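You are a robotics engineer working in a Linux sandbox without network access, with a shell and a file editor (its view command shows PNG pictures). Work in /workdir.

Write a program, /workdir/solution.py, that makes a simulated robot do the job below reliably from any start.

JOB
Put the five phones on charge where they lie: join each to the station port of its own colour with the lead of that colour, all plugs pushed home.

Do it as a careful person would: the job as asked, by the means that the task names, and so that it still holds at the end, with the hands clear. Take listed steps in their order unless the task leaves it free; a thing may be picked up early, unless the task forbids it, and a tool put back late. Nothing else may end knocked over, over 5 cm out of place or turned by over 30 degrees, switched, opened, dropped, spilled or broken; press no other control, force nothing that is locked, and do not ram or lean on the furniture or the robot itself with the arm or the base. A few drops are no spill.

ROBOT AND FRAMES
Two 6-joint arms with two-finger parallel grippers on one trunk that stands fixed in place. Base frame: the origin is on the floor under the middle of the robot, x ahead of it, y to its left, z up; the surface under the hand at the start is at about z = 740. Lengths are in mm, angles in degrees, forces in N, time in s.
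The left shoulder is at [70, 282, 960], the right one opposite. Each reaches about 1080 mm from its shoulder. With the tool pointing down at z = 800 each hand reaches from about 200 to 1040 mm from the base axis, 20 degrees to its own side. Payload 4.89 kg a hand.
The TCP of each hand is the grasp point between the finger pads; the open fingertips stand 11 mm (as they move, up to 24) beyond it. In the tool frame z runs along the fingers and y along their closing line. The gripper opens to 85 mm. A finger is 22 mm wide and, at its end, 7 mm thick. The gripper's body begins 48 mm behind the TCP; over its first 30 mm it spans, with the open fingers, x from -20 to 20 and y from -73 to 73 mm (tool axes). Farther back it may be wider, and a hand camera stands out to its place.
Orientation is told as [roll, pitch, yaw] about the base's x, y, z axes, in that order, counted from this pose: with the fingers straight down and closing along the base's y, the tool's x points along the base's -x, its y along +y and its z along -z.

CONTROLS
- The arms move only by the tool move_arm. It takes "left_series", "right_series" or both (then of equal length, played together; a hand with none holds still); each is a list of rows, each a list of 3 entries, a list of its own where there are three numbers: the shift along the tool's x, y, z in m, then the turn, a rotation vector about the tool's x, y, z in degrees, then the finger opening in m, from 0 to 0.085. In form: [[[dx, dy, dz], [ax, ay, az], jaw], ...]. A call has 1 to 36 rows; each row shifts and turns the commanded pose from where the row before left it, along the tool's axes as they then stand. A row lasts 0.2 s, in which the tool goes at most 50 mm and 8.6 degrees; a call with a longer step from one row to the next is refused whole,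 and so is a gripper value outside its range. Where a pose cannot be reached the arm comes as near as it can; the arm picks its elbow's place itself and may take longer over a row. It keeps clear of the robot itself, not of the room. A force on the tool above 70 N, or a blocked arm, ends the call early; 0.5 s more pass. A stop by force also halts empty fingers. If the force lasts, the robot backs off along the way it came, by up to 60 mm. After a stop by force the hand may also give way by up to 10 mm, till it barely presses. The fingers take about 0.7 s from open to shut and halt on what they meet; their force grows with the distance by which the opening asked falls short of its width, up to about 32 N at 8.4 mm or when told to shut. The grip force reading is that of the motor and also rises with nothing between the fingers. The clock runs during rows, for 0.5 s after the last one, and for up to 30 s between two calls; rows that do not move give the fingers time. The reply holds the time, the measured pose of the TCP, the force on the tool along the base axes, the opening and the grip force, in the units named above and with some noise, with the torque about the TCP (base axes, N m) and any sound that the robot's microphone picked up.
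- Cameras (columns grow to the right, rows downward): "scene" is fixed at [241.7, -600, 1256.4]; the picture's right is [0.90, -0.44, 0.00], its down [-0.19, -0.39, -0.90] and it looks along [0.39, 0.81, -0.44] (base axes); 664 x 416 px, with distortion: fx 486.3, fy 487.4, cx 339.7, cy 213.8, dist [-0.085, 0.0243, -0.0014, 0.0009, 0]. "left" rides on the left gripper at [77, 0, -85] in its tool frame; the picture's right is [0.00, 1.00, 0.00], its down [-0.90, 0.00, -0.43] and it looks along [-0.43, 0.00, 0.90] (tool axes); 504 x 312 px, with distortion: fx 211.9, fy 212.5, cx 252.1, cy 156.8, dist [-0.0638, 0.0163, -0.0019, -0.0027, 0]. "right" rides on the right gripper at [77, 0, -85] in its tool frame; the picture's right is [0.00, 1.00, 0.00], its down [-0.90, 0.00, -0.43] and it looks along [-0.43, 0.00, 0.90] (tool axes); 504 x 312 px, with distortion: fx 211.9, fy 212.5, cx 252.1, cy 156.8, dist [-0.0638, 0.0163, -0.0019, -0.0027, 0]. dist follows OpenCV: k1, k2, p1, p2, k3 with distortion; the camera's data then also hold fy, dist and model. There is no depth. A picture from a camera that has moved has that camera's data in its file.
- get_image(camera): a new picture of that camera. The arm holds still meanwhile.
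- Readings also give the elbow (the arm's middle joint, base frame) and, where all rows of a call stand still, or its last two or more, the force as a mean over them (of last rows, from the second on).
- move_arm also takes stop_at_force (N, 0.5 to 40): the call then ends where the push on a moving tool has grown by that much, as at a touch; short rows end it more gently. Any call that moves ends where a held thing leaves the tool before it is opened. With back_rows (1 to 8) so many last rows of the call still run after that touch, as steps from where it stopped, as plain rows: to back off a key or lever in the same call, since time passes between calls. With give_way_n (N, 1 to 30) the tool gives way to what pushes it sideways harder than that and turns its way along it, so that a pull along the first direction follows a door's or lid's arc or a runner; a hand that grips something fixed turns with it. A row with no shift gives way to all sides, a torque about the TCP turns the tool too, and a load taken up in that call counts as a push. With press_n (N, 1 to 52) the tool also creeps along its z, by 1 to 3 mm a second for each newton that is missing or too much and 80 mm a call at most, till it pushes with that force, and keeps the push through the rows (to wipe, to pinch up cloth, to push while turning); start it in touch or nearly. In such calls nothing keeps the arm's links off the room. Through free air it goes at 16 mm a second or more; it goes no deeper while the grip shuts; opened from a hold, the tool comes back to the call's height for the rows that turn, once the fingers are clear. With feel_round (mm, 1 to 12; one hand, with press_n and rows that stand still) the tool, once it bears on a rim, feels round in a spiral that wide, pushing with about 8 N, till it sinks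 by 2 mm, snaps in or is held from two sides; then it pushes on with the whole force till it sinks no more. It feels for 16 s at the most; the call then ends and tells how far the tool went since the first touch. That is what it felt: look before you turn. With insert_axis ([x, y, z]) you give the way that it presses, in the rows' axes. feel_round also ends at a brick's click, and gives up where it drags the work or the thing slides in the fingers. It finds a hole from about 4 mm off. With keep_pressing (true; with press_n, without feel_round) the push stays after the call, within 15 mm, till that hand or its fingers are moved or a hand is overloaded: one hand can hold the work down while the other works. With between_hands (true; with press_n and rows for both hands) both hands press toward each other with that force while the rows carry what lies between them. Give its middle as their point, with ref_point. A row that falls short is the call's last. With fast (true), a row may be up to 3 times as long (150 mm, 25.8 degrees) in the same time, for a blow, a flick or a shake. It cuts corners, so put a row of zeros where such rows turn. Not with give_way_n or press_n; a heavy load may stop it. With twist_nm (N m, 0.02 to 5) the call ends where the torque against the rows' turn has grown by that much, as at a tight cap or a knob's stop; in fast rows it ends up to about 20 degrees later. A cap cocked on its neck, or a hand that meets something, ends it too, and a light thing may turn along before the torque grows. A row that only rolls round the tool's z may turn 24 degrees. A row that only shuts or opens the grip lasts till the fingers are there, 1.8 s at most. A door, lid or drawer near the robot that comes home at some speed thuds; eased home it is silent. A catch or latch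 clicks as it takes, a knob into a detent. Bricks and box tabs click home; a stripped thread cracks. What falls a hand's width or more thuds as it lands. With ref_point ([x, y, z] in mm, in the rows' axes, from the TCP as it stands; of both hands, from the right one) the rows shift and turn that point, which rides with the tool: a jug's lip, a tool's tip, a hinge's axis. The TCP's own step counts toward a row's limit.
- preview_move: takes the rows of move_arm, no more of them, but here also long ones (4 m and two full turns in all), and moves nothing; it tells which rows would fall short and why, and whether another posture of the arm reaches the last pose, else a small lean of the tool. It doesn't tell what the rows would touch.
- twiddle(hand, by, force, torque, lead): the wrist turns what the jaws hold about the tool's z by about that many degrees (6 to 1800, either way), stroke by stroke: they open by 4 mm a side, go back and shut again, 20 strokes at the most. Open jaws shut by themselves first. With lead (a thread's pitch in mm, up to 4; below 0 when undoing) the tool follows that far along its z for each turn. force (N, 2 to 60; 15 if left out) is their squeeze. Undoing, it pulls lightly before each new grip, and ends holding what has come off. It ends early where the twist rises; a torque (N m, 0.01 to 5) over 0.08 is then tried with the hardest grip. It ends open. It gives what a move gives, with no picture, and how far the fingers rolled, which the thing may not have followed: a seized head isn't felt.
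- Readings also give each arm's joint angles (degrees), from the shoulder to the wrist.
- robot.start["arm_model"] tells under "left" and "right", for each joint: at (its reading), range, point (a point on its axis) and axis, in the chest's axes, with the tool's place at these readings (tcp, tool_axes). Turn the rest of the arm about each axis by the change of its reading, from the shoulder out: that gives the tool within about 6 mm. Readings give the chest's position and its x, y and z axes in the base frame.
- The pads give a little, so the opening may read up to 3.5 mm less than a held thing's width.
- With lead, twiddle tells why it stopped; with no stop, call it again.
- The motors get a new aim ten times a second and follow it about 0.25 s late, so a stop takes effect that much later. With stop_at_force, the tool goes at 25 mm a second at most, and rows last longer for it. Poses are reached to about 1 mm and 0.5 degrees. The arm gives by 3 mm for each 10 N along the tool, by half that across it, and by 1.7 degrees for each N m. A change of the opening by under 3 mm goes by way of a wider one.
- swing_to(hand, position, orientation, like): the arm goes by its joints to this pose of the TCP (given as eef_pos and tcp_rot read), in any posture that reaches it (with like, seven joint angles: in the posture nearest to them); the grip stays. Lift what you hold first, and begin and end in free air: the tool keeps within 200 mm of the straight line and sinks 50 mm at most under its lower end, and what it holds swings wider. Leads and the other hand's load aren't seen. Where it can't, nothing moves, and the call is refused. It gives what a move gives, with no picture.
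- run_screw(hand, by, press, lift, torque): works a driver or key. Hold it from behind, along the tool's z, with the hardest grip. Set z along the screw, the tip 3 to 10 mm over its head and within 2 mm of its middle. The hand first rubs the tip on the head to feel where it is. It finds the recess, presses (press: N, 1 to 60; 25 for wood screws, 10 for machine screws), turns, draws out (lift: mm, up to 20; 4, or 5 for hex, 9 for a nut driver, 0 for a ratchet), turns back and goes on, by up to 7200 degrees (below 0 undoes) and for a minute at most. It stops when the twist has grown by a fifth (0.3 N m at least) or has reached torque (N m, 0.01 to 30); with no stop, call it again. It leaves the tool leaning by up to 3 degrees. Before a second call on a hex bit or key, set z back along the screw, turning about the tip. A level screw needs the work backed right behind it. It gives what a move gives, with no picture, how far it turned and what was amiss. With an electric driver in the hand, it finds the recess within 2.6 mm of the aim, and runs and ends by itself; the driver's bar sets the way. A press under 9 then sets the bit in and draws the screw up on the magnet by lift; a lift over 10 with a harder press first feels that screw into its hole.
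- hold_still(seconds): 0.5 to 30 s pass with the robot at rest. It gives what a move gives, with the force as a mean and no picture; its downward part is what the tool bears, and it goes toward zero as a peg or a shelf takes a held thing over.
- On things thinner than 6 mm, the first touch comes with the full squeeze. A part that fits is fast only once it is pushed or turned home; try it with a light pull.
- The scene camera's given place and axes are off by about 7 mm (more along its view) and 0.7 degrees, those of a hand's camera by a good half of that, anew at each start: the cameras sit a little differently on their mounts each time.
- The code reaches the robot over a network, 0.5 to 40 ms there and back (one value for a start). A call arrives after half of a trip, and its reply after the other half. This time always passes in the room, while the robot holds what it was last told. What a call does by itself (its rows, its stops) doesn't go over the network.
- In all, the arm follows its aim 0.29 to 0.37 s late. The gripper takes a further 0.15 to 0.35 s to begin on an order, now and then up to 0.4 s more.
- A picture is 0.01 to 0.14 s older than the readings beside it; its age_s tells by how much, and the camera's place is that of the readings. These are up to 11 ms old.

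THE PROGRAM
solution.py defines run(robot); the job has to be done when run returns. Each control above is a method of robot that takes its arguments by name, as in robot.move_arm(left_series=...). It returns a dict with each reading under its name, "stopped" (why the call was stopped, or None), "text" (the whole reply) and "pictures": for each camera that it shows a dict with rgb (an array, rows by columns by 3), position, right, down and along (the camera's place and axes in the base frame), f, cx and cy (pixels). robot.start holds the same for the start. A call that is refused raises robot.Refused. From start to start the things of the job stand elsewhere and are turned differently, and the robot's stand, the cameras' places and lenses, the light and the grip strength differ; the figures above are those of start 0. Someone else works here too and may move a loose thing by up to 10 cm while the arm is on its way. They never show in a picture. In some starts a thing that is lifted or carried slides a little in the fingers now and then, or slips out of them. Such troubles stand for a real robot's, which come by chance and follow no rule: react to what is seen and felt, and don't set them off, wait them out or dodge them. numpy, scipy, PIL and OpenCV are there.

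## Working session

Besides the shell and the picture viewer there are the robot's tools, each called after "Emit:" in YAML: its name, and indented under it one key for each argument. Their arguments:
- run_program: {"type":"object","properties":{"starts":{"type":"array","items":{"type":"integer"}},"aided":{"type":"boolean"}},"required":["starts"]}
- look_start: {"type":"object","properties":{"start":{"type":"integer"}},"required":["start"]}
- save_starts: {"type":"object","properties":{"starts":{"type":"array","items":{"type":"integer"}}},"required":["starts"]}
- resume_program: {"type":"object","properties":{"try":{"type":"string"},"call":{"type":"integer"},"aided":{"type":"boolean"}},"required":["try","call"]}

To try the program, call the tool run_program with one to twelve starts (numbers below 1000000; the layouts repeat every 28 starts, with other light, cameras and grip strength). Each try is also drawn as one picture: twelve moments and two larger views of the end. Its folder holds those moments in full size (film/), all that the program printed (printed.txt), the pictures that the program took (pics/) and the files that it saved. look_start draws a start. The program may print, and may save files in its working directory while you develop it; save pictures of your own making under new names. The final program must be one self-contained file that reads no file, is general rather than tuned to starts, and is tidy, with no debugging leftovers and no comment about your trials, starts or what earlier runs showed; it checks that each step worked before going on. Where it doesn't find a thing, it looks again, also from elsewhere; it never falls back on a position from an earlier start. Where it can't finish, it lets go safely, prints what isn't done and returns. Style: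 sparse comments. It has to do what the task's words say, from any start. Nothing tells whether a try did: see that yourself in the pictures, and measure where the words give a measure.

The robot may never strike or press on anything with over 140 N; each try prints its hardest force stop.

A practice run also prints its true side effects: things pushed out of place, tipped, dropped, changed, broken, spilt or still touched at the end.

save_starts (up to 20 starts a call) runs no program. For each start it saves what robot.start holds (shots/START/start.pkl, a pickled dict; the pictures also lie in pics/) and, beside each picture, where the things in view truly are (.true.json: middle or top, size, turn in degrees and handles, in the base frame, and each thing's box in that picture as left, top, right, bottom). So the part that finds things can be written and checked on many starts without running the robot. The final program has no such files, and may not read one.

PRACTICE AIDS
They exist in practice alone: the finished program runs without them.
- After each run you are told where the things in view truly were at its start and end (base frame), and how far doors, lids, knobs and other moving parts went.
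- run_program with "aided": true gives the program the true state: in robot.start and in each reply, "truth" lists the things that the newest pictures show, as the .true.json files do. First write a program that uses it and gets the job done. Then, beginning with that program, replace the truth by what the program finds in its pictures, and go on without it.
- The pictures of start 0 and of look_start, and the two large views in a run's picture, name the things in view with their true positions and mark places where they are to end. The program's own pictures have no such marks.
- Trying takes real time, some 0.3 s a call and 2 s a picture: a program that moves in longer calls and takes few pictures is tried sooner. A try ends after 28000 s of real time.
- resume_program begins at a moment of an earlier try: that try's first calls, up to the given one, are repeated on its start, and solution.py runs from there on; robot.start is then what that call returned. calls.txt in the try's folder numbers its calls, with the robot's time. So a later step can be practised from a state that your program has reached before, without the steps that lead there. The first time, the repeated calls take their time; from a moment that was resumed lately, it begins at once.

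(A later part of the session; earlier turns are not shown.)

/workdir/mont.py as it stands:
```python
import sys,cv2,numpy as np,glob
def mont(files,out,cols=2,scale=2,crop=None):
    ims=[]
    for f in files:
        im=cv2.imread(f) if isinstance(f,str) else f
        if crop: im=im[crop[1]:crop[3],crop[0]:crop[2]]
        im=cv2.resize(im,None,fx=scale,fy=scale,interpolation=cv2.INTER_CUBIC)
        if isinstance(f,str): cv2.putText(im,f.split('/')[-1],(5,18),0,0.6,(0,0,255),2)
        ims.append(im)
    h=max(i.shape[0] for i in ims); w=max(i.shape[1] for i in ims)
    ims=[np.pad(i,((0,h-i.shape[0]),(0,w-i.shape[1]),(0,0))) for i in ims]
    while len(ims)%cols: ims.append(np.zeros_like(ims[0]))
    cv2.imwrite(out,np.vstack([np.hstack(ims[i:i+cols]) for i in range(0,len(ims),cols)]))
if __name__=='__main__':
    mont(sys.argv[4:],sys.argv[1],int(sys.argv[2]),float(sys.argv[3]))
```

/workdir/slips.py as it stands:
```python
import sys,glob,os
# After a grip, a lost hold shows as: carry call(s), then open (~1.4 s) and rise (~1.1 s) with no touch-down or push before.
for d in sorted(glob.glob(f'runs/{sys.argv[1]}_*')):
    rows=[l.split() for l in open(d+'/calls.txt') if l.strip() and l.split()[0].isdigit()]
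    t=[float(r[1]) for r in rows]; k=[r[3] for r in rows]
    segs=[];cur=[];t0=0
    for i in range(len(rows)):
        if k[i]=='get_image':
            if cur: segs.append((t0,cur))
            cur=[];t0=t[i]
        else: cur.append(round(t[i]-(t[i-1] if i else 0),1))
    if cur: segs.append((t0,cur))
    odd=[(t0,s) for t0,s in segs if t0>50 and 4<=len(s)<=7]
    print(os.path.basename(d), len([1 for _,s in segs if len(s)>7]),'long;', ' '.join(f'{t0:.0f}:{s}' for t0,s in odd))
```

View /workdir/v/chk25.png

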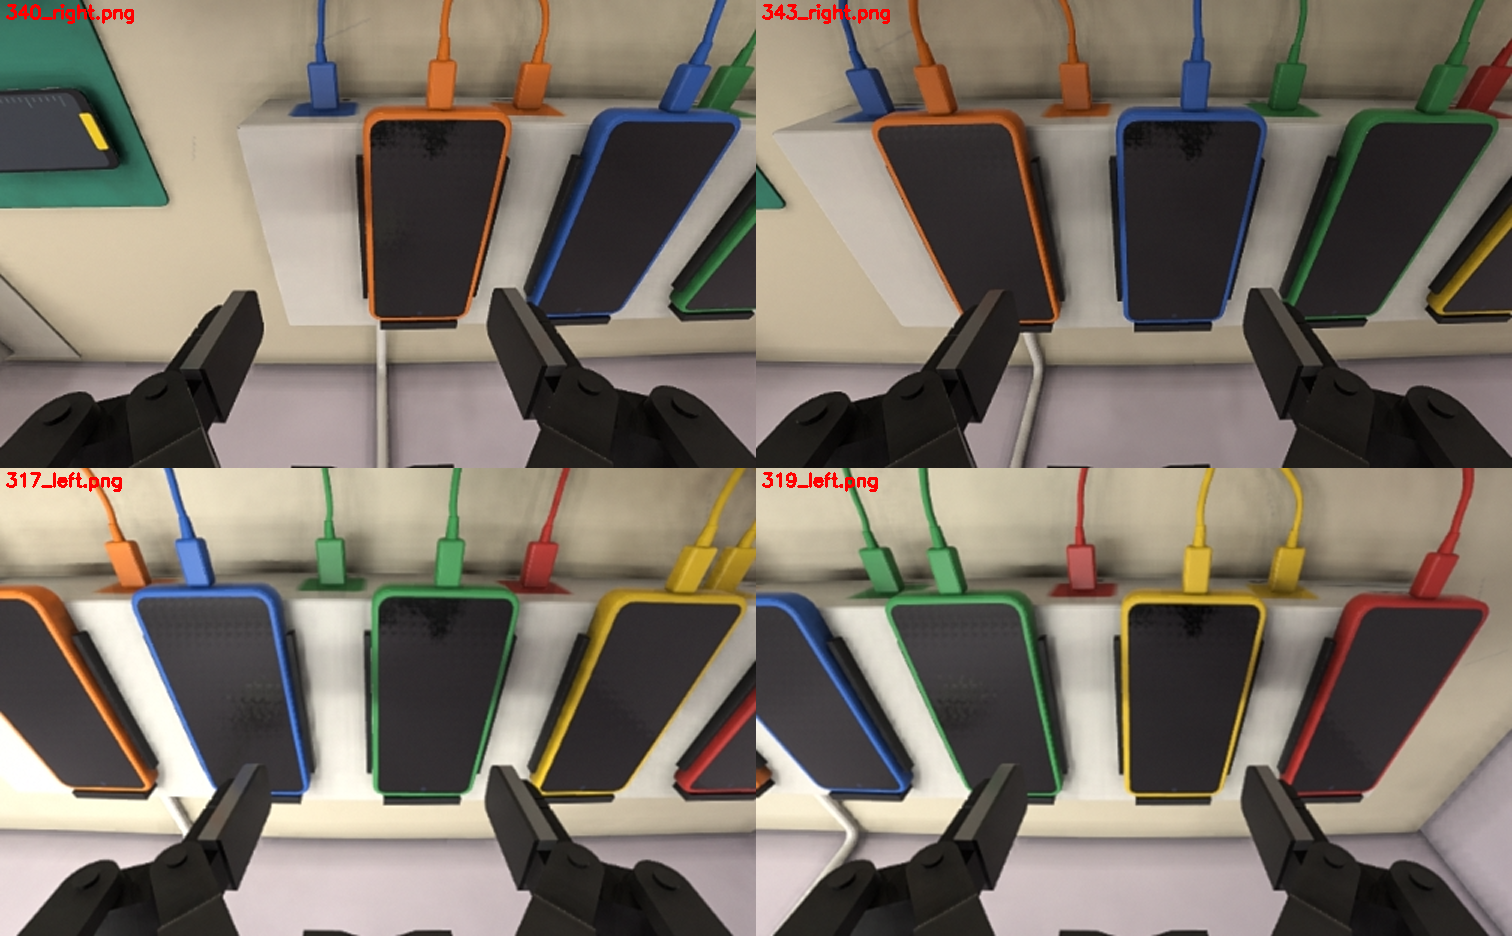

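Emit:
run_program:
  starts: [7010,7011,7012,7013,7014,7015,7016,7017,7018,7019,7020,7021]

```text
start 7010: the program ran to its end; ended at 523 s after 300 calls; force stops 0; side effects: none; picture: runs/026_start7010/film.png
truly, at the start (base frame, mm): red charging lead middle [579.0, 291.0, 742.0]; small red plug middle [645.0, 359.0, 744.0], turned -61.0 degrees; wide red plug middle [671.0, 311.0, 744.0], turned -61.0 degrees; green charging lead middle [569.0, 236.0, 744.0]; small green plug middle [665.0, 240.0, 745.0], turned -102.0 degrees; wide green plug middle [649.0, 191.0, 744.0], turned -101.0 degrees; yellow charging lead middle [671.0, 167.0, 742.0]; small yellow plug middle [734.0, 236.0, 744.0], turned -104.0 degrees; wide yellow plug middle [720.0, 183.0, 744.0], turned -104.0 degrees; orange charging lead middle [600.0, -7.0, 742.0]; small orange plug middle [686.0, 33.0, 744.0], turned -82.0 degrees; wide orange plug middle [692.0, -21.0, 744.0], turned -82.0 degrees; blue charging lead middle [577.0, -211.0, 742.0]; small blue plug middle [652.0, -155.0, 744.0], turned -69.0 degrees; wide blue plug middle [670.0, -206.0, 744.0], turned -69.0 degrees; orange cased phone middle [837.0, -142.0, 809.0], turned -90.0 degrees
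truly, at the end (base frame, mm): red charging lead middle [679.0, 258.0, 769.0]; small red plug middle [749.0, 354.0, 809.0], turned -90.0 degrees; wide red plug middle [757.0, 168.0, 772.0], turned -90.0 degrees; green charging lead middle [667.0, 76.0, 768.0]; small green plug middle [748.0, 106.0, 809.0], turned -90.0 degrees; wide green plug middle [757.0, 44.0, 772.0], turned -90.0 degrees; yellow charging lead middle [731.0, 216.0, 769.0]; small yellow plug middle [749.0, 230.0, 809.0], turned -90.0 degrees; wide yellow plug middle [757.0, 292.0, 772.0], turned -90.0 degrees; orange charging lead middle [677.0, -112.0, 768.0]; small orange plug middle [748.0, -142.0, 809.0], turned -90.0 degrees; wide orange plug middle [757.0, -80.0, 772.0], turned -90.0 degrees; blue charging lead middle [676.0, -112.0, 772.0]; small blue plug middle [748.0, -18.0, 809.0], turned -90.0 degrees; wide blue plug middle [757.0, -204.0, 772.0], turned -90.0 degrees; purple phone body middle [663.0, -429.0, 754.0], turned -92.0 degrees
All five phones are on charge.

start 7011: the program ran to its end; ended at 781 s after 417 calls; force stops 0; side effects: none; picture: runs/026_start7011/film.png
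truly, at the start (base frame, mm): red charging lead middle [700.0, 309.0, 742.0]; small red plug middle [777.0, 363.0, 744.0], turned -71.0 degrees; wide red plug middle [794.0, 312.0, 744.0], turned -71.0 degrees; green charging lead middle [702.0, 212.0, 742.0]; small green plug middle [796.0, 219.0, 744.0], turned -103.0 degrees; wide green plug middle [784.0, 166.0, 744.0], turned -103.0 degrees; yellow charging lead middle [745.0, 41.0, 743.0]; small yellow plug middle [824.0, 90.0, 744.0], turned -76.0 degrees; wide yellow plug middle [839.0, 38.0, 744.0], turned -76.0 degrees; orange charging lead middle [707.0, -7.0, 743.0]; small orange plug middle [799.0, -20.0, 745.0], turned -115.0 degrees; wide orange plug middle [778.0, -68.0, 744.0], turned -114.0 degrees; blue charging lead middle [653.0, -175.0, 742.0]; small blue plug middle [739.0, -138.0, 744.0], turned -83.0 degrees; wide blue plug middle [745.0, -192.0, 744.0], turned -83.0 degrees; orange cased phone middle [937.0, -142.0, 809.0], turned -90.0 degrees
truly, at the end (base frame, mm): red charging lead middle [776.0, 260.0, 773.0]; small red plug middle [849.0, 354.0, 809.0], turned -90.0 degrees; wide red plug middle [857.0, 168.0, 772.0], turned -90.0 degrees; green charging lead middle [767.0, 76.0, 768.0]; small green plug middle [848.0, 106.0, 809.0], turned -90.0 degrees; wide green plug middle [857.0, 44.0, 772.0], turned -90.0 degrees; yellow charging lead middle [777.0, 258.0, 768.0]; small yellow plug middle [848.0, 230.0, 809.0], turned -90.0 degrees; wide yellow plug middle [857.0, 292.0, 772.0], turned -90.0 degrees; orange charging lead middle [789.0, -99.0, 776.0]; small orange plug middle [848.0, -142.0, 809.0], turned 90.0 degrees; wide orange plug middle [857.0, -80.0, 772.0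], turned 90.0 degrees; blue charging lead middle [775.0, -111.0, 775.0]; small blue plug middle [848.0, -18.0, 809.0], turned -90.0 degrees; wide blue plug middle [857.0, -204.0, 772.0], turned -90.0 degrees; purple phone body middle [763.0, -429.0, 754.0], turned -92.0 degrees
All five phones are on charge.

start 7012: the program ran to its end; ended at 588 s after 310 calls; force stops 0; side effects: none; picture: runs/026_start7012/film.png
truly, at the start (base frame, mm): red charging lead middle [566.0, 377.0, 742.0]; small red plug middle [660.0, 369.0, 744.0], turned -111.0 degrees; wide red plug middle [639.0, 319.0, 744.0], turned -111.0 degrees; green charging lead middle [657.0, 203.0, 744.0]; small green plug middle [740.0, 249.0, 744.0], turned -79.0 degrees; wide green plug middle [750.0, 192.0, 745.0], turned -79.0 degrees; yellow charging lead middle [692.0, 153.0, 742.0]; small yellow plug middle [785.0, 142.0, 744.0], turned -113.0 degrees; wide yellow plug middle [763.0, 93.0, 744.0], turned -113.0 degrees; orange charging lead middle [631.0, 53.0, 742.0]; small orange plug middle [725.0, 47.0, 744.0], turned -110.0 degrees; wide orange plug middle [706.0, -3.0, 744.0], turned -110.0 degrees; blue charging lead middle [678.0, -36.0, 742.0]; small blue plug middle [777.0, -36.0, 744.0], turned -116.0 degrees; wide blue plug middle [752.0, -85.0, 744.0], turned -116.0 degrees; orange cased phone middle [887.0, -92.0, 809.0], turned -90.0 degrees
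truly, at the end (base frame, mm): red charging lead middle [726.0, 310.0, 773.0]; small red plug middle [799.0, 404.0, 809.0], turned -90.0 degrees; wide red plug middle [807.0, 218.0, 772.0], turned -90.0 degrees; green charging lead middle [717.0, 124.0, 768.0]; small green plug middle [798.0, 156.0, 809.0], turned -90.0 degrees; wide green plug middle [807.0, 94.0, 772.0], turned -90.0 degrees; yellow charging lead middle [727.0, 309.0, 768.0]; small yellow plug middle [798.0, 280.0, 809.0], turned -90.0 degrees; wide yellow plug middle [807.0, 342.0, 772.0], turned -90.0 degrees; orange charging lead middle [726.0, -62.0, 769.0]; small orange plug middle [798.0, -92.0, 809.0], turned -90.0 degrees; wide orange plug middle [807.0, -30.0, 772.0], turned -90.0 degrees; blue charging lead middle [726.0, -66.0, 773.0]; small blue plug middle [798.0, 32.0, 808.0], turned -90.0 degrees; wide blue plug middle [807.0, -154.0, 772.0], turned -90.0 degrees; purple phone body middle [713.0, -379.0, 754.0], turned -92.0 degrees
All five phones are on charge.

start 7013: the program ran to its end; ended at 501 s after 270 calls; force stops 0; side effects: none; picture: runs/026_start7013/film.png
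truly, at the start (base frame, mm): red charging lead middle [669.0, 439.0, 742.0]; small red plug middle [749.0, 490.0, 744.0], turned -74.0 degrees; wide red plug middle [763.0, 437.0, 744.0], turned -74.0 degrees; green charging lead middle [628.0, 306.0, 742.0]; small green plug middle [715.0, 343.0, 744.0], turned -84.0 degrees; wide green plug middle [720.0, 289.0, 744.0], turned -84.0 degrees; yellow charging lead middle [661.0, 189.0, 742.0]; small yellow plug middle [753.0, 208.0, 744.0], turned -95.0 degrees; wide yellow plug middle [748.0, 154.0, 744.0], turned -95.0 degrees; orange charging lead middle [675.0, -1.0, 742.0]; small orange plug middle [742.0, 65.0, 744.0], turned -62.0 degrees; wide orange plug middle [767.0, 17.0, 744.0], turned -62.0 degrees; blue charging lead middle [692.0, -125.0, 742.0]; small blue plug middle [752.0, -53.0, 744.0], turned -57.0 degrees; wide blue plug middle [781.0, -99.0, 744.0], turned -57.0 degrees; red cased phone middle [888.0, 454.0, 809.0], turned -90.0 degrees
truly, at the end (base frame, mm): red charging lead middle [726.0, 360.0, 773.0]; small red plug middle [799.0, 454.0, 809.0], turned -90.0 degrees; wide red plug middle [807.0, 268.0, 772.0], turned -90.0 degrees; green charging lead middle [717.0, 176.0, 768.0]; wide green plug middle [807.0, 144.0, 771.0], turned -90.0 degrees; yellow charging lead middle [727.0, 356.0, 768.0]; small yellow plug middle [798.0, 329.0, 809.0], turned -90.0 degrees; wide yellow plug middle [807.0, 392.0, 772.0], turned -90.0 degrees; orange charging lead middle [727.0, -12.0, 768.0]; small orange plug middle [798.0, -41.0, 809.0], turned -90.0 degrees; wide orange plug middle [807.0, 20.0, 772.0], turned -90.0 degrees; blue charging lead middle [726.0, -12.0, 772.0]; small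 blue plug middle [798.0, 82.0, 809.0], turned -90.0 degrees; purple phone body middle [713.0, -329.0, 754.0], turned -92.0 degrees; press pad middle [713.0, -481.0, 752.0], turned -88.0 degrees; parts mat middle [775.0, -405.0, 745.0], turned -90.0 degrees
All five phones are on charge.

start 7014: the program ran to its end; ended at 463 s after 255 calls; force stops 0; side effects: none; picture: runs/026_start7014/film.png
truly, at the start (base frame, mm): red charging lead middle [688.0, 403.0, 742.0]; small red plug middle [781.0, 385.0, 744.0], turned -117.0 degrees; wide red plug middle [755.0, 337.0, 744.0], turned -117.0 degrees; green charging lead middle [625.0, 217.0, 742.0]; small green plug middle [719.0, 211.0, 744.0], turned -110.0 degrees; wide green plug middle [700.0, 161.0, 744.0], turned -110.0 degrees; yellow charging lead middle [688.0, 184.0, 744.0]; small yellow plug middle [775.0, 215.0, 744.0], turned -87.0 degrees; wide yellow plug middle [777.0, 161.0, 744.0], turned -87.0 degrees; orange charging lead middle [630.0, 42.0, 742.0]; small orange plug middle [716.0, 80.0, 744.0], turned -83.0 degrees; wide orange plug middle [722.0, 27.0, 744.0], turned -83.0 degrees; blue charging lead middle [629.0, -160.0, 742.0]; small blue plug middle [706.0, -107.0, 744.0], turned -71.0 degrees; wide blue plug middle [723.0, -158.0, 744.0], turned -71.0 degrees; red cased phone middle [887.0, 354.0, 809.0], turned -90.0 degrees
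truly, at the end (base frame, mm): red charging lead middle [726.0, 261.0, 774.0]; small red plug middle [798.0, 354.0, 809.0], turned -90.0 degrees; wide red plug middle [807.0, 168.0, 772.0], turned -90.0 degrees; green charging lead middle [717.0, 76.0, 768.0]; small green plug middle [798.0, 106.0, 809.0], turned -90.0 degrees; wide green plug middle [807.0, 44.0, 772.0], turned -90.0 degrees; yellow charging lead middle [729.0, 259.0, 770.0]; small yellow plug middle [798.0, 230.0, 809.0], turned -90.0 degrees; wide yellow plug middle [807.0, 292.0, 772.0], turned -90.0 degrees; orange charging lead middle [727.0, -110.0, 769.0]; small orange plug middle [798.0, -142.0, 809.0], turned -90.0 degrees; wide orange plug middle [807.0, -80.0, 772.0], turned -90.0 degrees; blue charging lead middle [726.0, -112.0, 772.0]; small blue plug middle [798.0, -18.0, 809.0], turned -90.0 degrees; wide blue plug middle [807.0, -204.0, 772.0], turned -90.0 degrees; purple phone body middle [713.0, -429.0, 754.0], turned -92.0 degrees
All five phones are on charge.

start 7015: the program ran to its end; ended at 514 s after 280 calls; force stops 0; side effects: none; picture: runs/026_start7015/film.png
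truly, at the start (base frame, mm): red charging lead middle [575.0, 422.0, 742.0]; small red plug middle [669.0, 420.0, 744.0], turned -107.0 degrees; wide red plug middle [653.0, 369.0, 744.0], turned -107.0 degrees; green charging lead middle [523.0, 205.0, 743.0]; small green plug middle [617.0, 252.0, 744.0], turned -77.0 degrees; wide green plug middle [605.0, 185.0, 745.0], turned -78.0 degrees; yellow charging lead middle [518.0, 125.0, 744.0]; small yellow plug middle [605.0, 151.0, 744.0], turned -89.0 degrees; wide yellow plug middle [610.0, 100.0, 744.0], turned -90.0 degrees; orange charging lead middle [596.0, 35.0, 742.0]; small orange plug middle [689.0, 51.0, 744.0], turned -97.0 degrees; wide orange plug middle [682.0, -3.0, 744.0], turned -97.0 degrees; blue charging lead middle [560.0, -106.0, 742.0]; small blue plug middle [653.0, -88.0, 744.0], turned -95.0 degrees; wide blue plug middle [647.0, -142.0, 744.0], turned -95.0 degrees; red cased phone middle [788.0, 404.0, 809.0], turned -90.0 degrees
truly, at the end (base frame, mm): red charging lead middle [626.0, 310.0, 771.0]; small red plug middle [699.0, 403.0, 809.0], turned -90.0 degrees; wide red plug middle [707.0, 218.0, 772.0], turned -90.0 degrees; green charging lead middle [617.0, 125.0, 768.0]; small green plug middle [698.0, 156.0, 809.0], turned -90.0 degrees; wide green plug middle [707.0, 94.0, 772.0], turned -90.0 degrees; yellow charging lead middle [627.0, 312.0, 769.0]; small yellow plug middle [698.0, 280.0, 809.0], turned -90.0 degrees; wide yellow plug middle [707.0, 342.0, 772.0], turned -90.0 degrees; orange charging lead middle [627.0, -62.0, 768.0]; small orange plug middle [698.0, -92.0, 808.0], turned -90.0 degrees; wide orange plug middle [707.0, -30.0, 772.0], turned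 -90.0 degrees; blue charging lead middle [626.0, -62.0, 772.0]; small blue plug middle [698.0, 32.0, 809.0], turned -90.0 degrees; wide blue plug middle [707.0, -154.0, 772.0], turned -90.0 degrees; purple phone body middle [613.0, -379.0, 754.0], turned -92.0 degrees
All five phones are on charge.

start 7016: the program ran to its end; ended at 502 s after 276 calls; force stops 0; side effects: none; picture: runs/026_start7016/film.png
truly, at the start (base frame, mm): red charging lead middle [572.0, 367.0, 742.0]; small red plug middle [665.0, 378.0, 744.0], turned -99.0 degrees; wide red plug middle [656.0, 325.0, 744.0], turned -99.0 degrees; green charging lead middle [562.0, 237.0, 742.0]; small green plug middle [659.0, 254.0, 744.0], turned -90.0 degrees; wide green plug middle [645.0, 210.0, 744.0], turned -90.0 degrees; yellow charging lead middle [617.0, 153.0, 742.0]; small yellow plug middle [708.0, 134.0, 744.0], turned -120.0 degrees; wide yellow plug middle [683.0, 85.0, 744.0], turned -119.0 degrees; orange charging lead middle [593.0, 30.0, 742.0]; small orange plug middle [686.0, 20.0, 744.0], turned -112.0 degrees; wide orange plug middle [665.0, -29.0, 744.0], turned -112.0 degrees; blue charging lead middle [650.0, -145.0, 742.0]; small blue plug middle [720.0, -82.0, 744.0], turned -64.0 degrees; wide blue plug middle [743.0, -131.0, 744.0], turned -64.0 degrees; orange cased phone middle [837.0, -92.0, 809.0], turned -90.0 degrees
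truly, at the end (base frame, mm): red charging lead middle [677.0, 311.0, 770.0]; small red plug middle [749.0, 404.0, 809.0], turned -90.0 degrees; wide red plug middle [757.0, 218.0, 771.0], turned -90.0 degrees; green charging lead middle [667.0, 126.0, 768.0]; small green plug middle [748.0, 156.0, 809.0], turned -90.0 degrees; wide green plug middle [757.0, 94.0, 772.0], turned -90.0 degrees; yellow charging lead middle [677.0, 311.0, 768.0]; small yellow plug middle [748.0, 280.0, 809.0], turned -90.0 degrees; wide yellow plug middle [757.0, 342.0, 772.0], turned -90.0 degrees; orange charging lead middle [677.0, -61.0, 768.0]; small orange plug middle [748.0, -92.0, 808.0], turned -90.0 degrees; wide orange plug middle [757.0, -30.0, 772.0], turned -90.0 degrees; blue charging lead middle [676.0, -61.0, 772.0]; small blue plug middle [748.0, 32.0, 809.0], turned -90.0 degrees; wide blue plug middle [757.0, -154.0, 772.0], turned -90.0 degrees; purple phone body middle [663.0, -379.0, 754.0], turned -92.0 degrees
All five phones are on charge.

start 7017: the program ran to its end; ended at 476 s after 271 calls; force stops 0; side effects: none; picture: runs/026_start7017/film.png
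truly, at the start (base frame, mm): red charging lead middle [720.0, 376.0, 742.0]; small red plug middle [806.0, 414.0, 744.0], turned -82.0 degrees; wide red plug middle [812.0, 361.0, 744.0], turned -82.0 degrees; green charging lead middle [750.0, 277.0, 742.0]; small green plug middle [834.0, 320.0, 744.0], turned -80.0 degrees; wide green plug middle [843.0, 267.0, 744.0], turned -80.0 degrees; yellow charging lead middle [714.0, 126.0, 742.0]; small yellow plug middle [784.0, 189.0, 744.0], turned -64.0 degrees; wide yellow plug middle [807.0, 140.0, 744.0], turned -64.0 degrees; orange charging lead middle [638.0, 75.0, 743.0]; small orange plug middle [725.0, 114.0, 745.0], turned -82.0 degrees; wide orange plug middle [730.0, 60.0, 744.0], turned -82.0 degrees; blue charging lead middle [758.0, -25.0, 742.0]; small blue plug middle [850.0, -8.0, 744.0], turned -95.0 degrees; wide blue plug middle [844.0, -61.0, 744.0], turned -95.0 degrees
truly, at the end (base frame, mm): red charging lead middle [776.0, 310.0, 773.0]; small red plug middle [849.0, 404.0, 809.0], turned -90.0 degrees; wide red plug middle [857.0, 218.0, 772.0], turned -90.0 degrees; green charging lead middle [767.0, 126.0, 768.0]; small green plug middle [848.0, 156.0, 809.0], turned -90.0 degrees; wide green plug middle [857.0, 94.0, 772.0], turned -90.0 degrees; yellow charging lead middle [777.0, 307.0, 768.0]; small yellow plug middle [848.0, 280.0, 809.0], turned -90.0 degrees; wide yellow plug middle [857.0, 342.0, 772.0], turned -90.0 degrees; orange charging lead middle [777.0, -62.0, 768.0]; small orange plug middle [848.0, -92.0, 809.0], turned -90.0 degrees; wide orange plug middle [857.0, -30.0, 772.0], turned -90.0 degrees; blue charging lead middle [776.0, -62.0, 773.0]; small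 blue plug middle [848.0, 32.0, 809.0], turned -90.0 degrees; wide blue plug middle [857.0, -154.0, 772.0], turned -90.0 degrees; purple phone body middle [763.0, -379.0, 754.0], turned -92.0 degrees
All five phones are on charge.

start 7018: the program ran to its end; ended at 442 s after 250 calls; force stops 0; side effects: none; picture: runs/026_start7018/film.png
truly, at the start (base frame, mm): red charging lead middle [735.0, 430.0, 742.0]; small red plug middle [824.0, 463.0, 744.0], turned -86.0 degrees; wide red plug middle [827.0, 410.0, 744.0], turned -86.0 degrees; green charging lead middle [676.0, 232.0, 742.0]; small green plug middle [767.0, 258.0, 744.0], turned -90.0 degrees; wide green plug middle [766.0, 204.0, 744.0], turned -90.0 degrees; yellow charging lead middle [688.0, 129.0, 742.0]; small yellow plug middle [782.0, 138.0, 744.0], turned -101.0 degrees; wide yellow plug middle [771.0, 85.0, 744.0], turned -101.0 degrees; orange charging lead middle [742.0, 45.0, 742.0]; small orange plug middle [837.0, 71.0, 744.0], turned -100.0 degrees; wide orange plug middle [827.0, 18.0, 744.0], turned -100.0 degrees; blue charging lead middle [658.0, -83.0, 742.0]; small blue plug middle [747.0, -55.0, 744.0], turned -89.0 degrees; wide blue plug middle [748.0, -109.0, 744.0], turned -89.0 degrees; red cased phone middle [938.0, 404.0, 809.0], turned -90.0 degrees
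truly, at the end (base frame, mm): red charging lead middle [776.0, 310.0, 773.0]; small red plug middle [849.0, 404.0, 809.0], turned -90.0 degrees; wide red plug middle [857.0, 218.0, 772.0], turned -90.0 degrees; green charging lead middle [767.0, 125.0, 767.0]; small green plug middle [848.0, 156.0, 808.0], turned -90.0 degrees; wide green plug middle [857.0, 94.0, 772.0], turned -90.0 degrees; yellow charging lead middle [777.0, 310.0, 769.0]; small yellow plug middle [848.0, 280.0, 809.0], turned -90.0 degrees; wide yellow plug middle [857.0, 342.0, 772.0], turned -90.0 degrees; orange charging lead middle [778.0, -74.0, 768.0]; small orange plug middle [848.0, -92.0, 809.0], turned -90.0 degrees; wide orange plug middle [857.0, -30.0, 772.0], turned -90.0 degrees; blue charging lead middle [775.0, -62.0, 775.0]; small blue plug middle [848.0, 32.0, 809.0], turned -90.0 degrees; wide blue plug middle [857.0, -154.0, 772.0], turned -90.0 degrees; purple phone body middle [763.0, -379.0, 754.0], turned -92.0 degrees
All five phones are on charge.

start 7019: the program ran to its end; ended at 512 s after 283 calls; force stops 0; side effects: none; picture: runs/026_start7019/film.png
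truly, at the start (base frame, mm): red charging lead middle [583.0, 297.0, 742.0]; small red plug middle [674.0, 321.0, 744.0], turned -91.0 degrees; wide red plug middle [672.0, 267.0, 744.0], turned -91.0 degrees; green charging lead middle [692.0, 164.0, 742.0]; small green plug middle [774.0, 212.0, 744.0], turned -76.0 degrees; wide green plug middle [786.0, 159.0, 744.0], turned -76.0 degrees; yellow charging lead middle [622.0, 32.0, 743.0]; small yellow plug middle [699.0, 86.0, 744.0], turned -71.0 degrees; wide yellow plug middle [715.0, 35.0, 745.0], turned -72.0 degrees; orange charging lead middle [702.0, 28.0, 742.0]; small orange plug middle [794.0, 6.0, 744.0], turned -120.0 degrees; wide orange plug middle [767.0, -40.0, 744.0], turned -120.0 degrees; blue charging lead middle [705.0, -138.0, 742.0]; small blue plug middle [799.0, -142.0, 744.0], turned -109.0 degrees; wide blue plug middle [781.0, -193.0, 744.0], turned -109.0 degrees; red cased phone middle [888.0, 354.0, 809.0], turned -90.0 degrees
truly, at the end (base frame, mm): red charging lead middle [726.0, 260.0, 772.0]; small red plug middle [799.0, 354.0, 809.0], turned -90.0 degrees; wide red plug middle [807.0, 168.0, 772.0], turned -90.0 degrees; green charging lead middle [717.0, 75.0, 768.0]; small green plug middle [798.0, 106.0, 809.0], turned -90.0 degrees; wide green plug middle [807.0, 43.0, 772.0], turned -90.0 degrees; yellow charging lead middle [727.0, 260.0, 768.0]; small yellow plug middle [798.0, 230.0, 808.0], turned -90.0 degrees; wide yellow plug middle [807.0, 292.0, 772.0], turned -90.0 degrees; orange charging lead middle [727.0, -110.0, 769.0]; small orange plug middle [798.0, -142.0, 809.0], turned -90.0 degrees; wide orange plug middle [807.0, -80.0, 772.0], turned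 -90.0 degrees; blue charging lead middle [726.0, -112.0, 772.0]; small blue plug middle [798.0, -18.0, 808.0], turned -90.0 degrees; wide blue plug middle [807.0, -204.0, 772.0], turned -90.0 degrees; purple phone body middle [713.0, -429.0, 754.0], turned -92.0 degrees
All five phones are on charge.

start 7020: the program ran to its end; ended at 543 s after 285 calls; force stops 0; side effects: none; picture: runs/026_start7020/film.png
truly, at the start (base frame, mm): red charging lead middle [620.0, 326.0, 742.0]; small red plug middle [714.0, 329.0, 744.0], turned -104.0 degrees; wide red plug middle [700.0, 277.0, 744.0], turned -104.0 degrees; green charging lead middle [631.0, 149.0, 742.0]; small green plug middle [713.0, 196.0, 744.0], turned -77.0 degrees; wide green plug middle [724.0, 143.0, 744.0], turned -77.0 degrees; yellow charging lead middle [669.0, 50.0, 742.0]; small yellow plug middle [760.0, 75.0, 744.0], turned -91.0 degrees; wide yellow plug middle [758.0, 21.0, 744.0], turned -91.0 degrees; orange charging lead middle [699.0, -58.0, 742.0]; small orange plug middle [785.0, -21.0, 744.0], turned -83.0 degrees; wide orange plug middle [791.0, -75.0, 744.0], turned -83.0 degrees; blue charging lead middle [671.0, -186.0, 742.0]; small blue plug middle [763.0, -170.0, 744.0], turned -96.0 degrees; wide blue plug middle [757.0, -223.0, 744.0], turned -96.0 degrees; red cased phone middle [888.0, 354.0, 809.0], turned -90.0 degrees
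truly, at the end (base frame, mm): red charging lead middle [726.0, 260.0, 773.0]; small red plug middle [799.0, 354.0, 809.0], turned -90.0 degrees; wide red plug middle [807.0, 168.0, 772.0], turned -90.0 degrees; green charging lead middle [717.0, 75.0, 768.0]; small green plug middle [798.0, 106.0, 809.0], turned -90.0 degrees; wide green plug middle [807.0, 44.0, 772.0], turned -90.0 degrees; yellow charging lead middle [727.0, 261.0, 769.0]; small yellow plug middle [798.0, 230.0, 809.0], turned -90.0 degrees; wide yellow plug middle [807.0, 292.0, 772.0], turned -90.0 degrees; orange charging lead middle [727.0, -110.0, 768.0]; small orange plug middle [798.0, -141.0, 808.0], turned -90.0 degrees; wide orange plug middle [807.0, -80.0, 772.0], turned -90.0 degrees; blue charging lead middle [726.0, -111.0, 771.0]; small blue plug middle [798.0, -18.0, 809.0], turned -90.0 degrees; wide blue plug middle [807.0, -204.0, 772.0], turned -90.0 degrees; purple phone body middle [713.0, -429.0, 754.0], turned -92.0 degrees
All five phones are on charge.

start 7021: the program ran to its end; ended at 459 s after 256 calls; force stops 0; side effects: none; picture: runs/026_start7021/film.png
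truly, at the start (base frame, mm): red charging lead middle [744.0, 385.0, 742.0]; small red plug middle [837.0, 403.0, 744.0], turned -96.0 degrees; wide red plug middle [831.0, 349.0, 744.0], turned -96.0 degrees; green charging lead middle [730.0, 176.0, 742.0]; small green plug middle [797.0, 242.0, 744.0], turned -62.0 degrees; wide green plug middle [822.0, 194.0, 744.0], turned -62.0 degrees; yellow charging lead middle [685.0, 120.0, 743.0]; small yellow plug middle [771.0, 135.0, 745.0], turned -99.0 degrees; wide yellow plug middle [777.0, 89.0, 744.0], turned -95.0 degrees; orange charging lead middle [682.0, -49.0, 742.0]; small orange plug middle [748.0, 19.0, 744.0], turned -61.0 degrees; wide orange plug middle [774.0, -29.0, 744.0], turned -61.0 degrees; blue charging lead middle [685.0, -157.0, 742.0]; small blue plug middle [772.0, -121.0, 744.0], turned -84.0 degrees; wide blue plug middle [777.0, -175.0, 744.0], turned -84.0 degrees
truly, at the end (base frame, mm): red charging lead middle [776.0, 261.0, 772.0]; small red plug middle [849.0, 354.0, 809.0], turned -90.0 degrees; wide red plug middle [857.0, 168.0, 772.0], turned -91.0 degrees; green charging lead middle [767.0, 76.0, 768.0]; small green plug middle [848.0, 105.0, 809.0], turned -90.0 degrees; wide green plug middle [857.0, 44.0, 772.0], turned -90.0 degrees; yellow charging lead middle [777.0, 261.0, 769.0]; small yellow plug middle [848.0, 230.0, 809.0], turned -90.0 degrees; wide yellow plug middle [857.0, 292.0, 772.0], turned -90.0 degrees; orange charging lead middle [777.0, -113.0, 768.0]; small orange plug middle [848.0, -142.0, 809.0], turned -90.0 degrees; wide orange plug middle [857.0, -80.0, 772.0], turned -90.0 degrees; blue charging lead middle [776.0, -112.0, 772.0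]; small blue plug middle [848.0, -18.0, 809.0], turned -90.0 degrees; wide blue plug middle [857.0, -204.0, 772.0], turned -90.0 degrees; purple phone body middle [763.0, -429.0, 754.0], turned -92.0 degrees
All five phones are on charge.
```

```bash
cd /workdir && python3 slips.py 026; python3 mont.py v/chk26.png 3 1.1 $(ls runs/026_start7013/pics/*.png | tail -5 | head -3) $(ls runs/026_start7011/pics/*.png | tail -5 | head -3) $(ls runs/026_start7010/pics/*.png | tail -3); ls runs/026_start7010 runs/026_start7010/film
```

```text
026_start7010 11 long; 
026_start7011 16 long; 252:[2.4, 1.4, 0.8, 1.5, 1.2, 4.2, 2.8] 275:[2.3, 2.3, 0.9, 1.6] 534:[2.6, 1.4, 1.9, 1.4, 1.3, 4.8]
026_start7012 12 long; 114:[2.3, 1.5, 0.9, 1.7]
026_start7013 11 long; 377:[2.3, 1.8, 0.9, 1.9]
026_start7014 10 long; 
026_start7015 11 long; 118:[2.3, 1.5, 1.0, 1.7]
026_start7016 11 long; 418:[2.5, 1.8, 0.9, 1.8]
026_start7017 11 long; 104:[2.2, 1.4, 0.8, 1.8] 142:[2.2, 1.9, 0.8, 1.8] 214:[2.3, 1.4, 0.8, 1.8] 401:[2.2, 1.7, 0.8, 1.6]
026_start7018 10 long; 
026_start7019 11 long; 
026_start7020 11 long; 480:[2.4, 1.4, 1.0, 1.7]
026_start7021 10 long; 385:[2.3, 1.8, 0.9, 1.9]
runs/026_start7010:
calls.txt
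film
film.png
pics
printed.txt
solution.py

runs/026_start7010/film:
00_0s.png
01_27s.png
02_56s.png
03_82s.png
04_107s.png
05_136s.png
06_173s.png
07_216s.png
08_272s.png
09_340s.png
10_424s.png
11_523s.png
```

View /workdir/v/chk26.png

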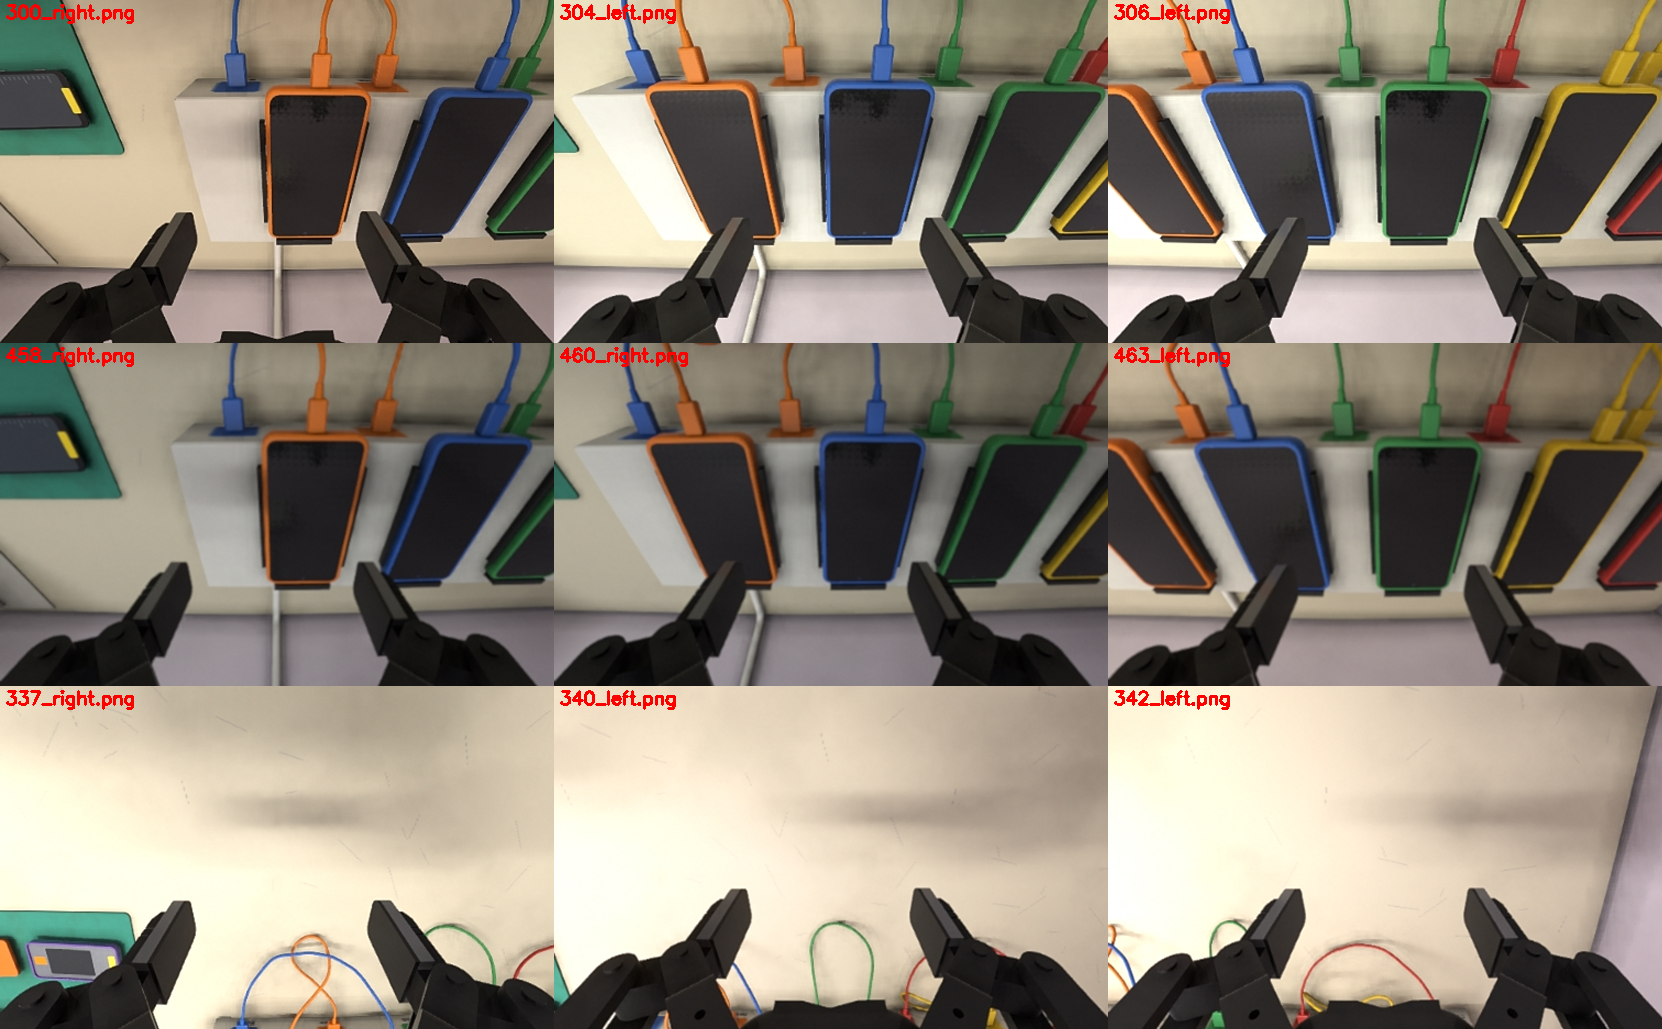

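View /workdir/runs/026_start7011/film.png

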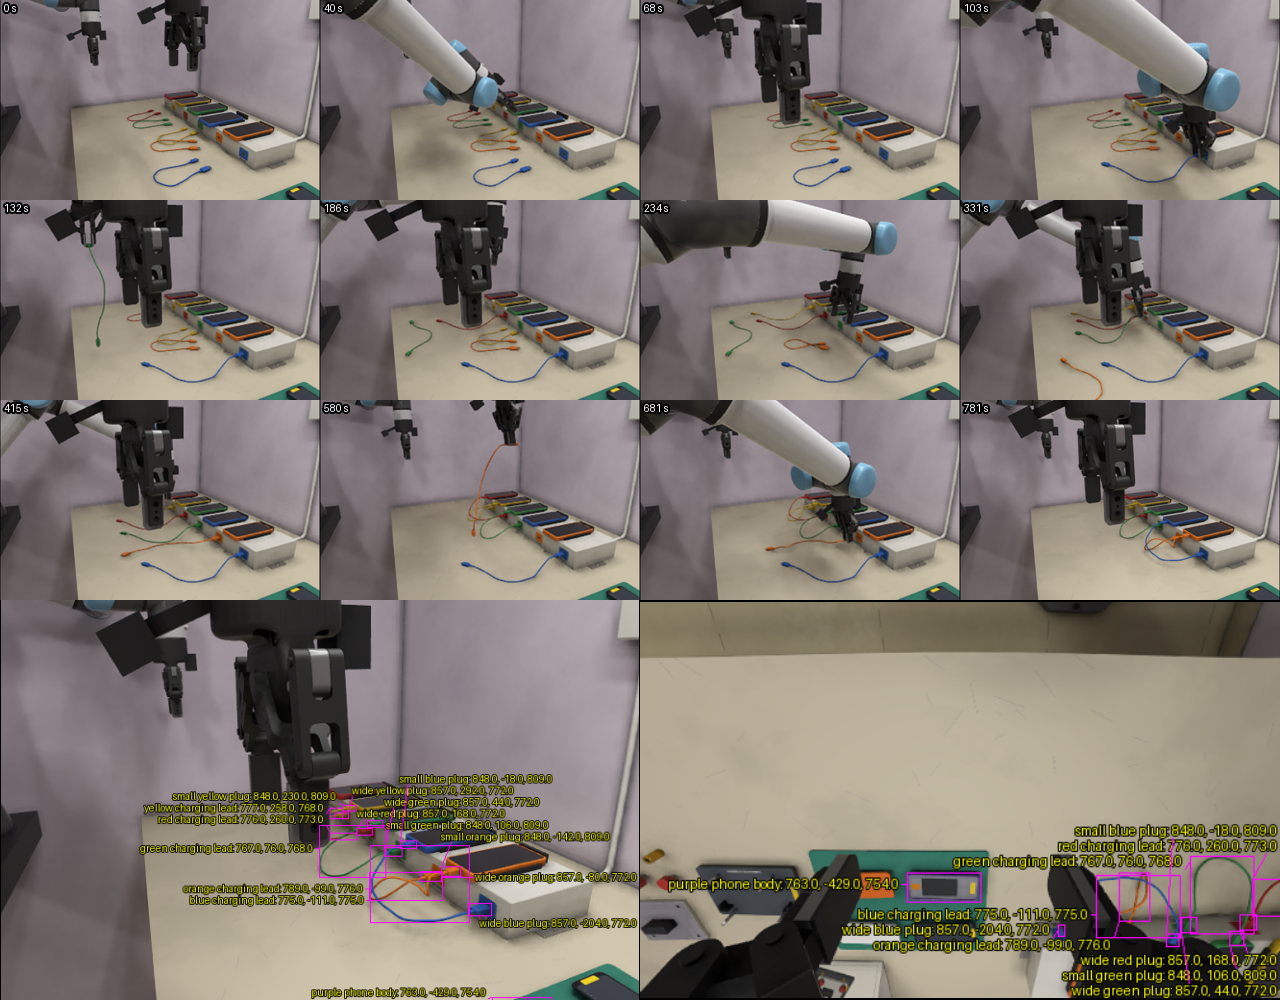

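```bash
cd /workdir && ls runs/026_start7010/pics/*.png | tail -16 | xargs -n1 basename | tr '\n' ' '; echo; awk '$2>240 && $2<300' runs/026_start7011/calls.txt | cut -c1-90; echo ...; awk '$2>520 && $2<590' runs/026_start7011/calls.txt | cut -c1-90; ls runs/026_start7011/pics/*.png | xargs -n1 basename | tr '\n' ' '
```

```text
294_right.png 296_right.png 300_right.png 312_right.png 314_right.png 317_left.png 319_left.png 321_left.png 324_left.png 326_left.png 329_right.png 332_left.png 334_left.png 337_right.png 340_left.png 342_left.png 
138 241.5 s move_arm
139 241.5 s get_image
140 244.6 s move_arm
141 247.8 s move_arm
142 247.8 s get_image
143 251.8 s move_arm
144 251.8 s get_image
145 254.2 s move_arm
146 255.6 s move_arm
147 256.4 s move_arm
148 257.9 s move_arm
149 259.1 s move_arm
150 263.3 s move_arm
151 266.1 s move_arm
152 266.1 s get_image
153 269.0 s move_arm
154 272.4 s move_arm
155 272.4 s get_image
156 275.3 s move_arm
157 275.3 s get_image
158 277.6 s move_arm
159 279.9 s move_arm
160 280.8 s move_arm
161 282.4 s move_arm
162 282.4 s get_image
163 286.2 s move_arm
164 291.2 s move_arm
165 295.3 s move_arm
166 296.9 s move_arm
167 298.2 s move_arm
168 299.4 s move_arm
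...
283 521.2 s move_arm
284 522.7 s move_arm
285 526.5 s move_arm
286 526.5 s get_image
287 528.8 s move_arm
288 528.8 s get_image
289 534.2 s move_arm
290 534.2 s get_image
291 536.8 s move_arm
292 538.2 s move_arm
293 540.1 s move_arm
294 541.5 s move_arm
295 542.8 s move_arm
296 547.6 s move_arm
297 547.6 s get_image
298 549.9 s move_arm
299 549.9 s get_image
300 555.2 s move_arm
301 555.2 s get_image
302 557.4 s move_arm
303 558.8 s move_arm
304 560.5 s move_arm
305 561.7 s move_arm
306 562.9 s move_arm
307 568.0 s move_arm
308 570.5 s move_arm
309 571.9 s move_arm
310 573.3 s move_arm
311 576.4 s move_arm
312 579.8 s move_arm
313 583.3 s move_arm
314 587.4 s move_arm
315 588.8 s move_arm
000_left.png 000_right.png 000_scene.png 002_left.png 004_right.png 008_left.png 010_left.png 013_left.png 015_left.png 017_left.png 020_left.png 022_left.png 026_right.png 028_right.png 031_right.png 033_right.png 035_right.png 038_right.png 040_right.png 047_right.png 051_left.png 053_left.png 057_right.png 060_right.png 065_right.png 084_left.png 086_left.png 088_left.png 091_left.png 096_left.png 107_left.png 110_left.png 112_left.png 114_left.png 119_left.png 135_left.png 137_left.png 139_left.png 141_left.png 146_left.png 162_left.png 166_right.png 169_left.png 173_right.png 175_right.png 184_left.png 187_right.png 189_right.png 195_right.png 206_left.png 209_left.png 213_left.png 230_right.png 232_right.png 234_right.png 238_right.png 253_left.png 255_left.png 257_left.png 261_left.png 273_left.png 275_left.png 278_left.png 282_left.png 293_left.png 295_left.png 297_left.png 301_left.png 313_right.png 315_right.png 317_right.png 319_right.png 330_right.png 332_right.png 334_right.png 342_right.png 344_right.png 346_right.png 366_right.png 369_left.png 371_left.png 373_left.png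 375_left.png 379_right.png 381_right.png 396_right.png 398_right.png 400_right.png 404_right.png 418_right.png 420_right.png 422_right.png 426_right.png 437_right.png 439_right.png 441_right.png 445_right.png 458_right.png 460_right.png 463_left.png 465_left.png 467_left.png 
```

View /workdir/runs/026_start7010/film.png

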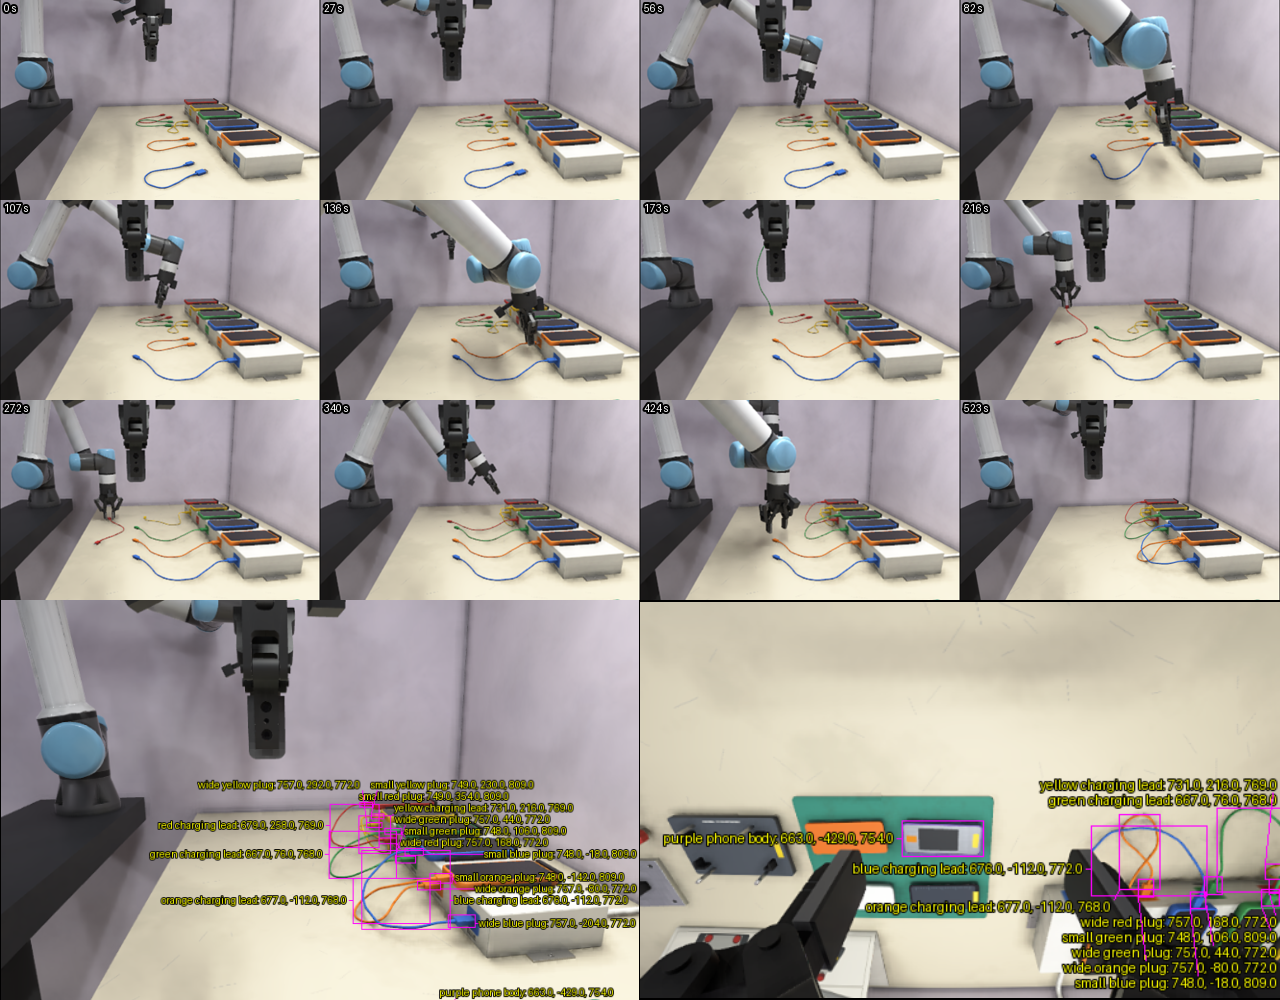

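```bash
cd /workdir && A=runs/026_start7010/pics; B=runs/026_start7011/pics; python3 mont.py v/chk26b.png 3 1.1 $A/319_left.png $A/321_left.png $A/324_left.png $B/173_right.png $B/175_right.png $B/184_left.png $B/195_right.png $B/334_right.png $B/346_right.png
```

```text
(no output)
```

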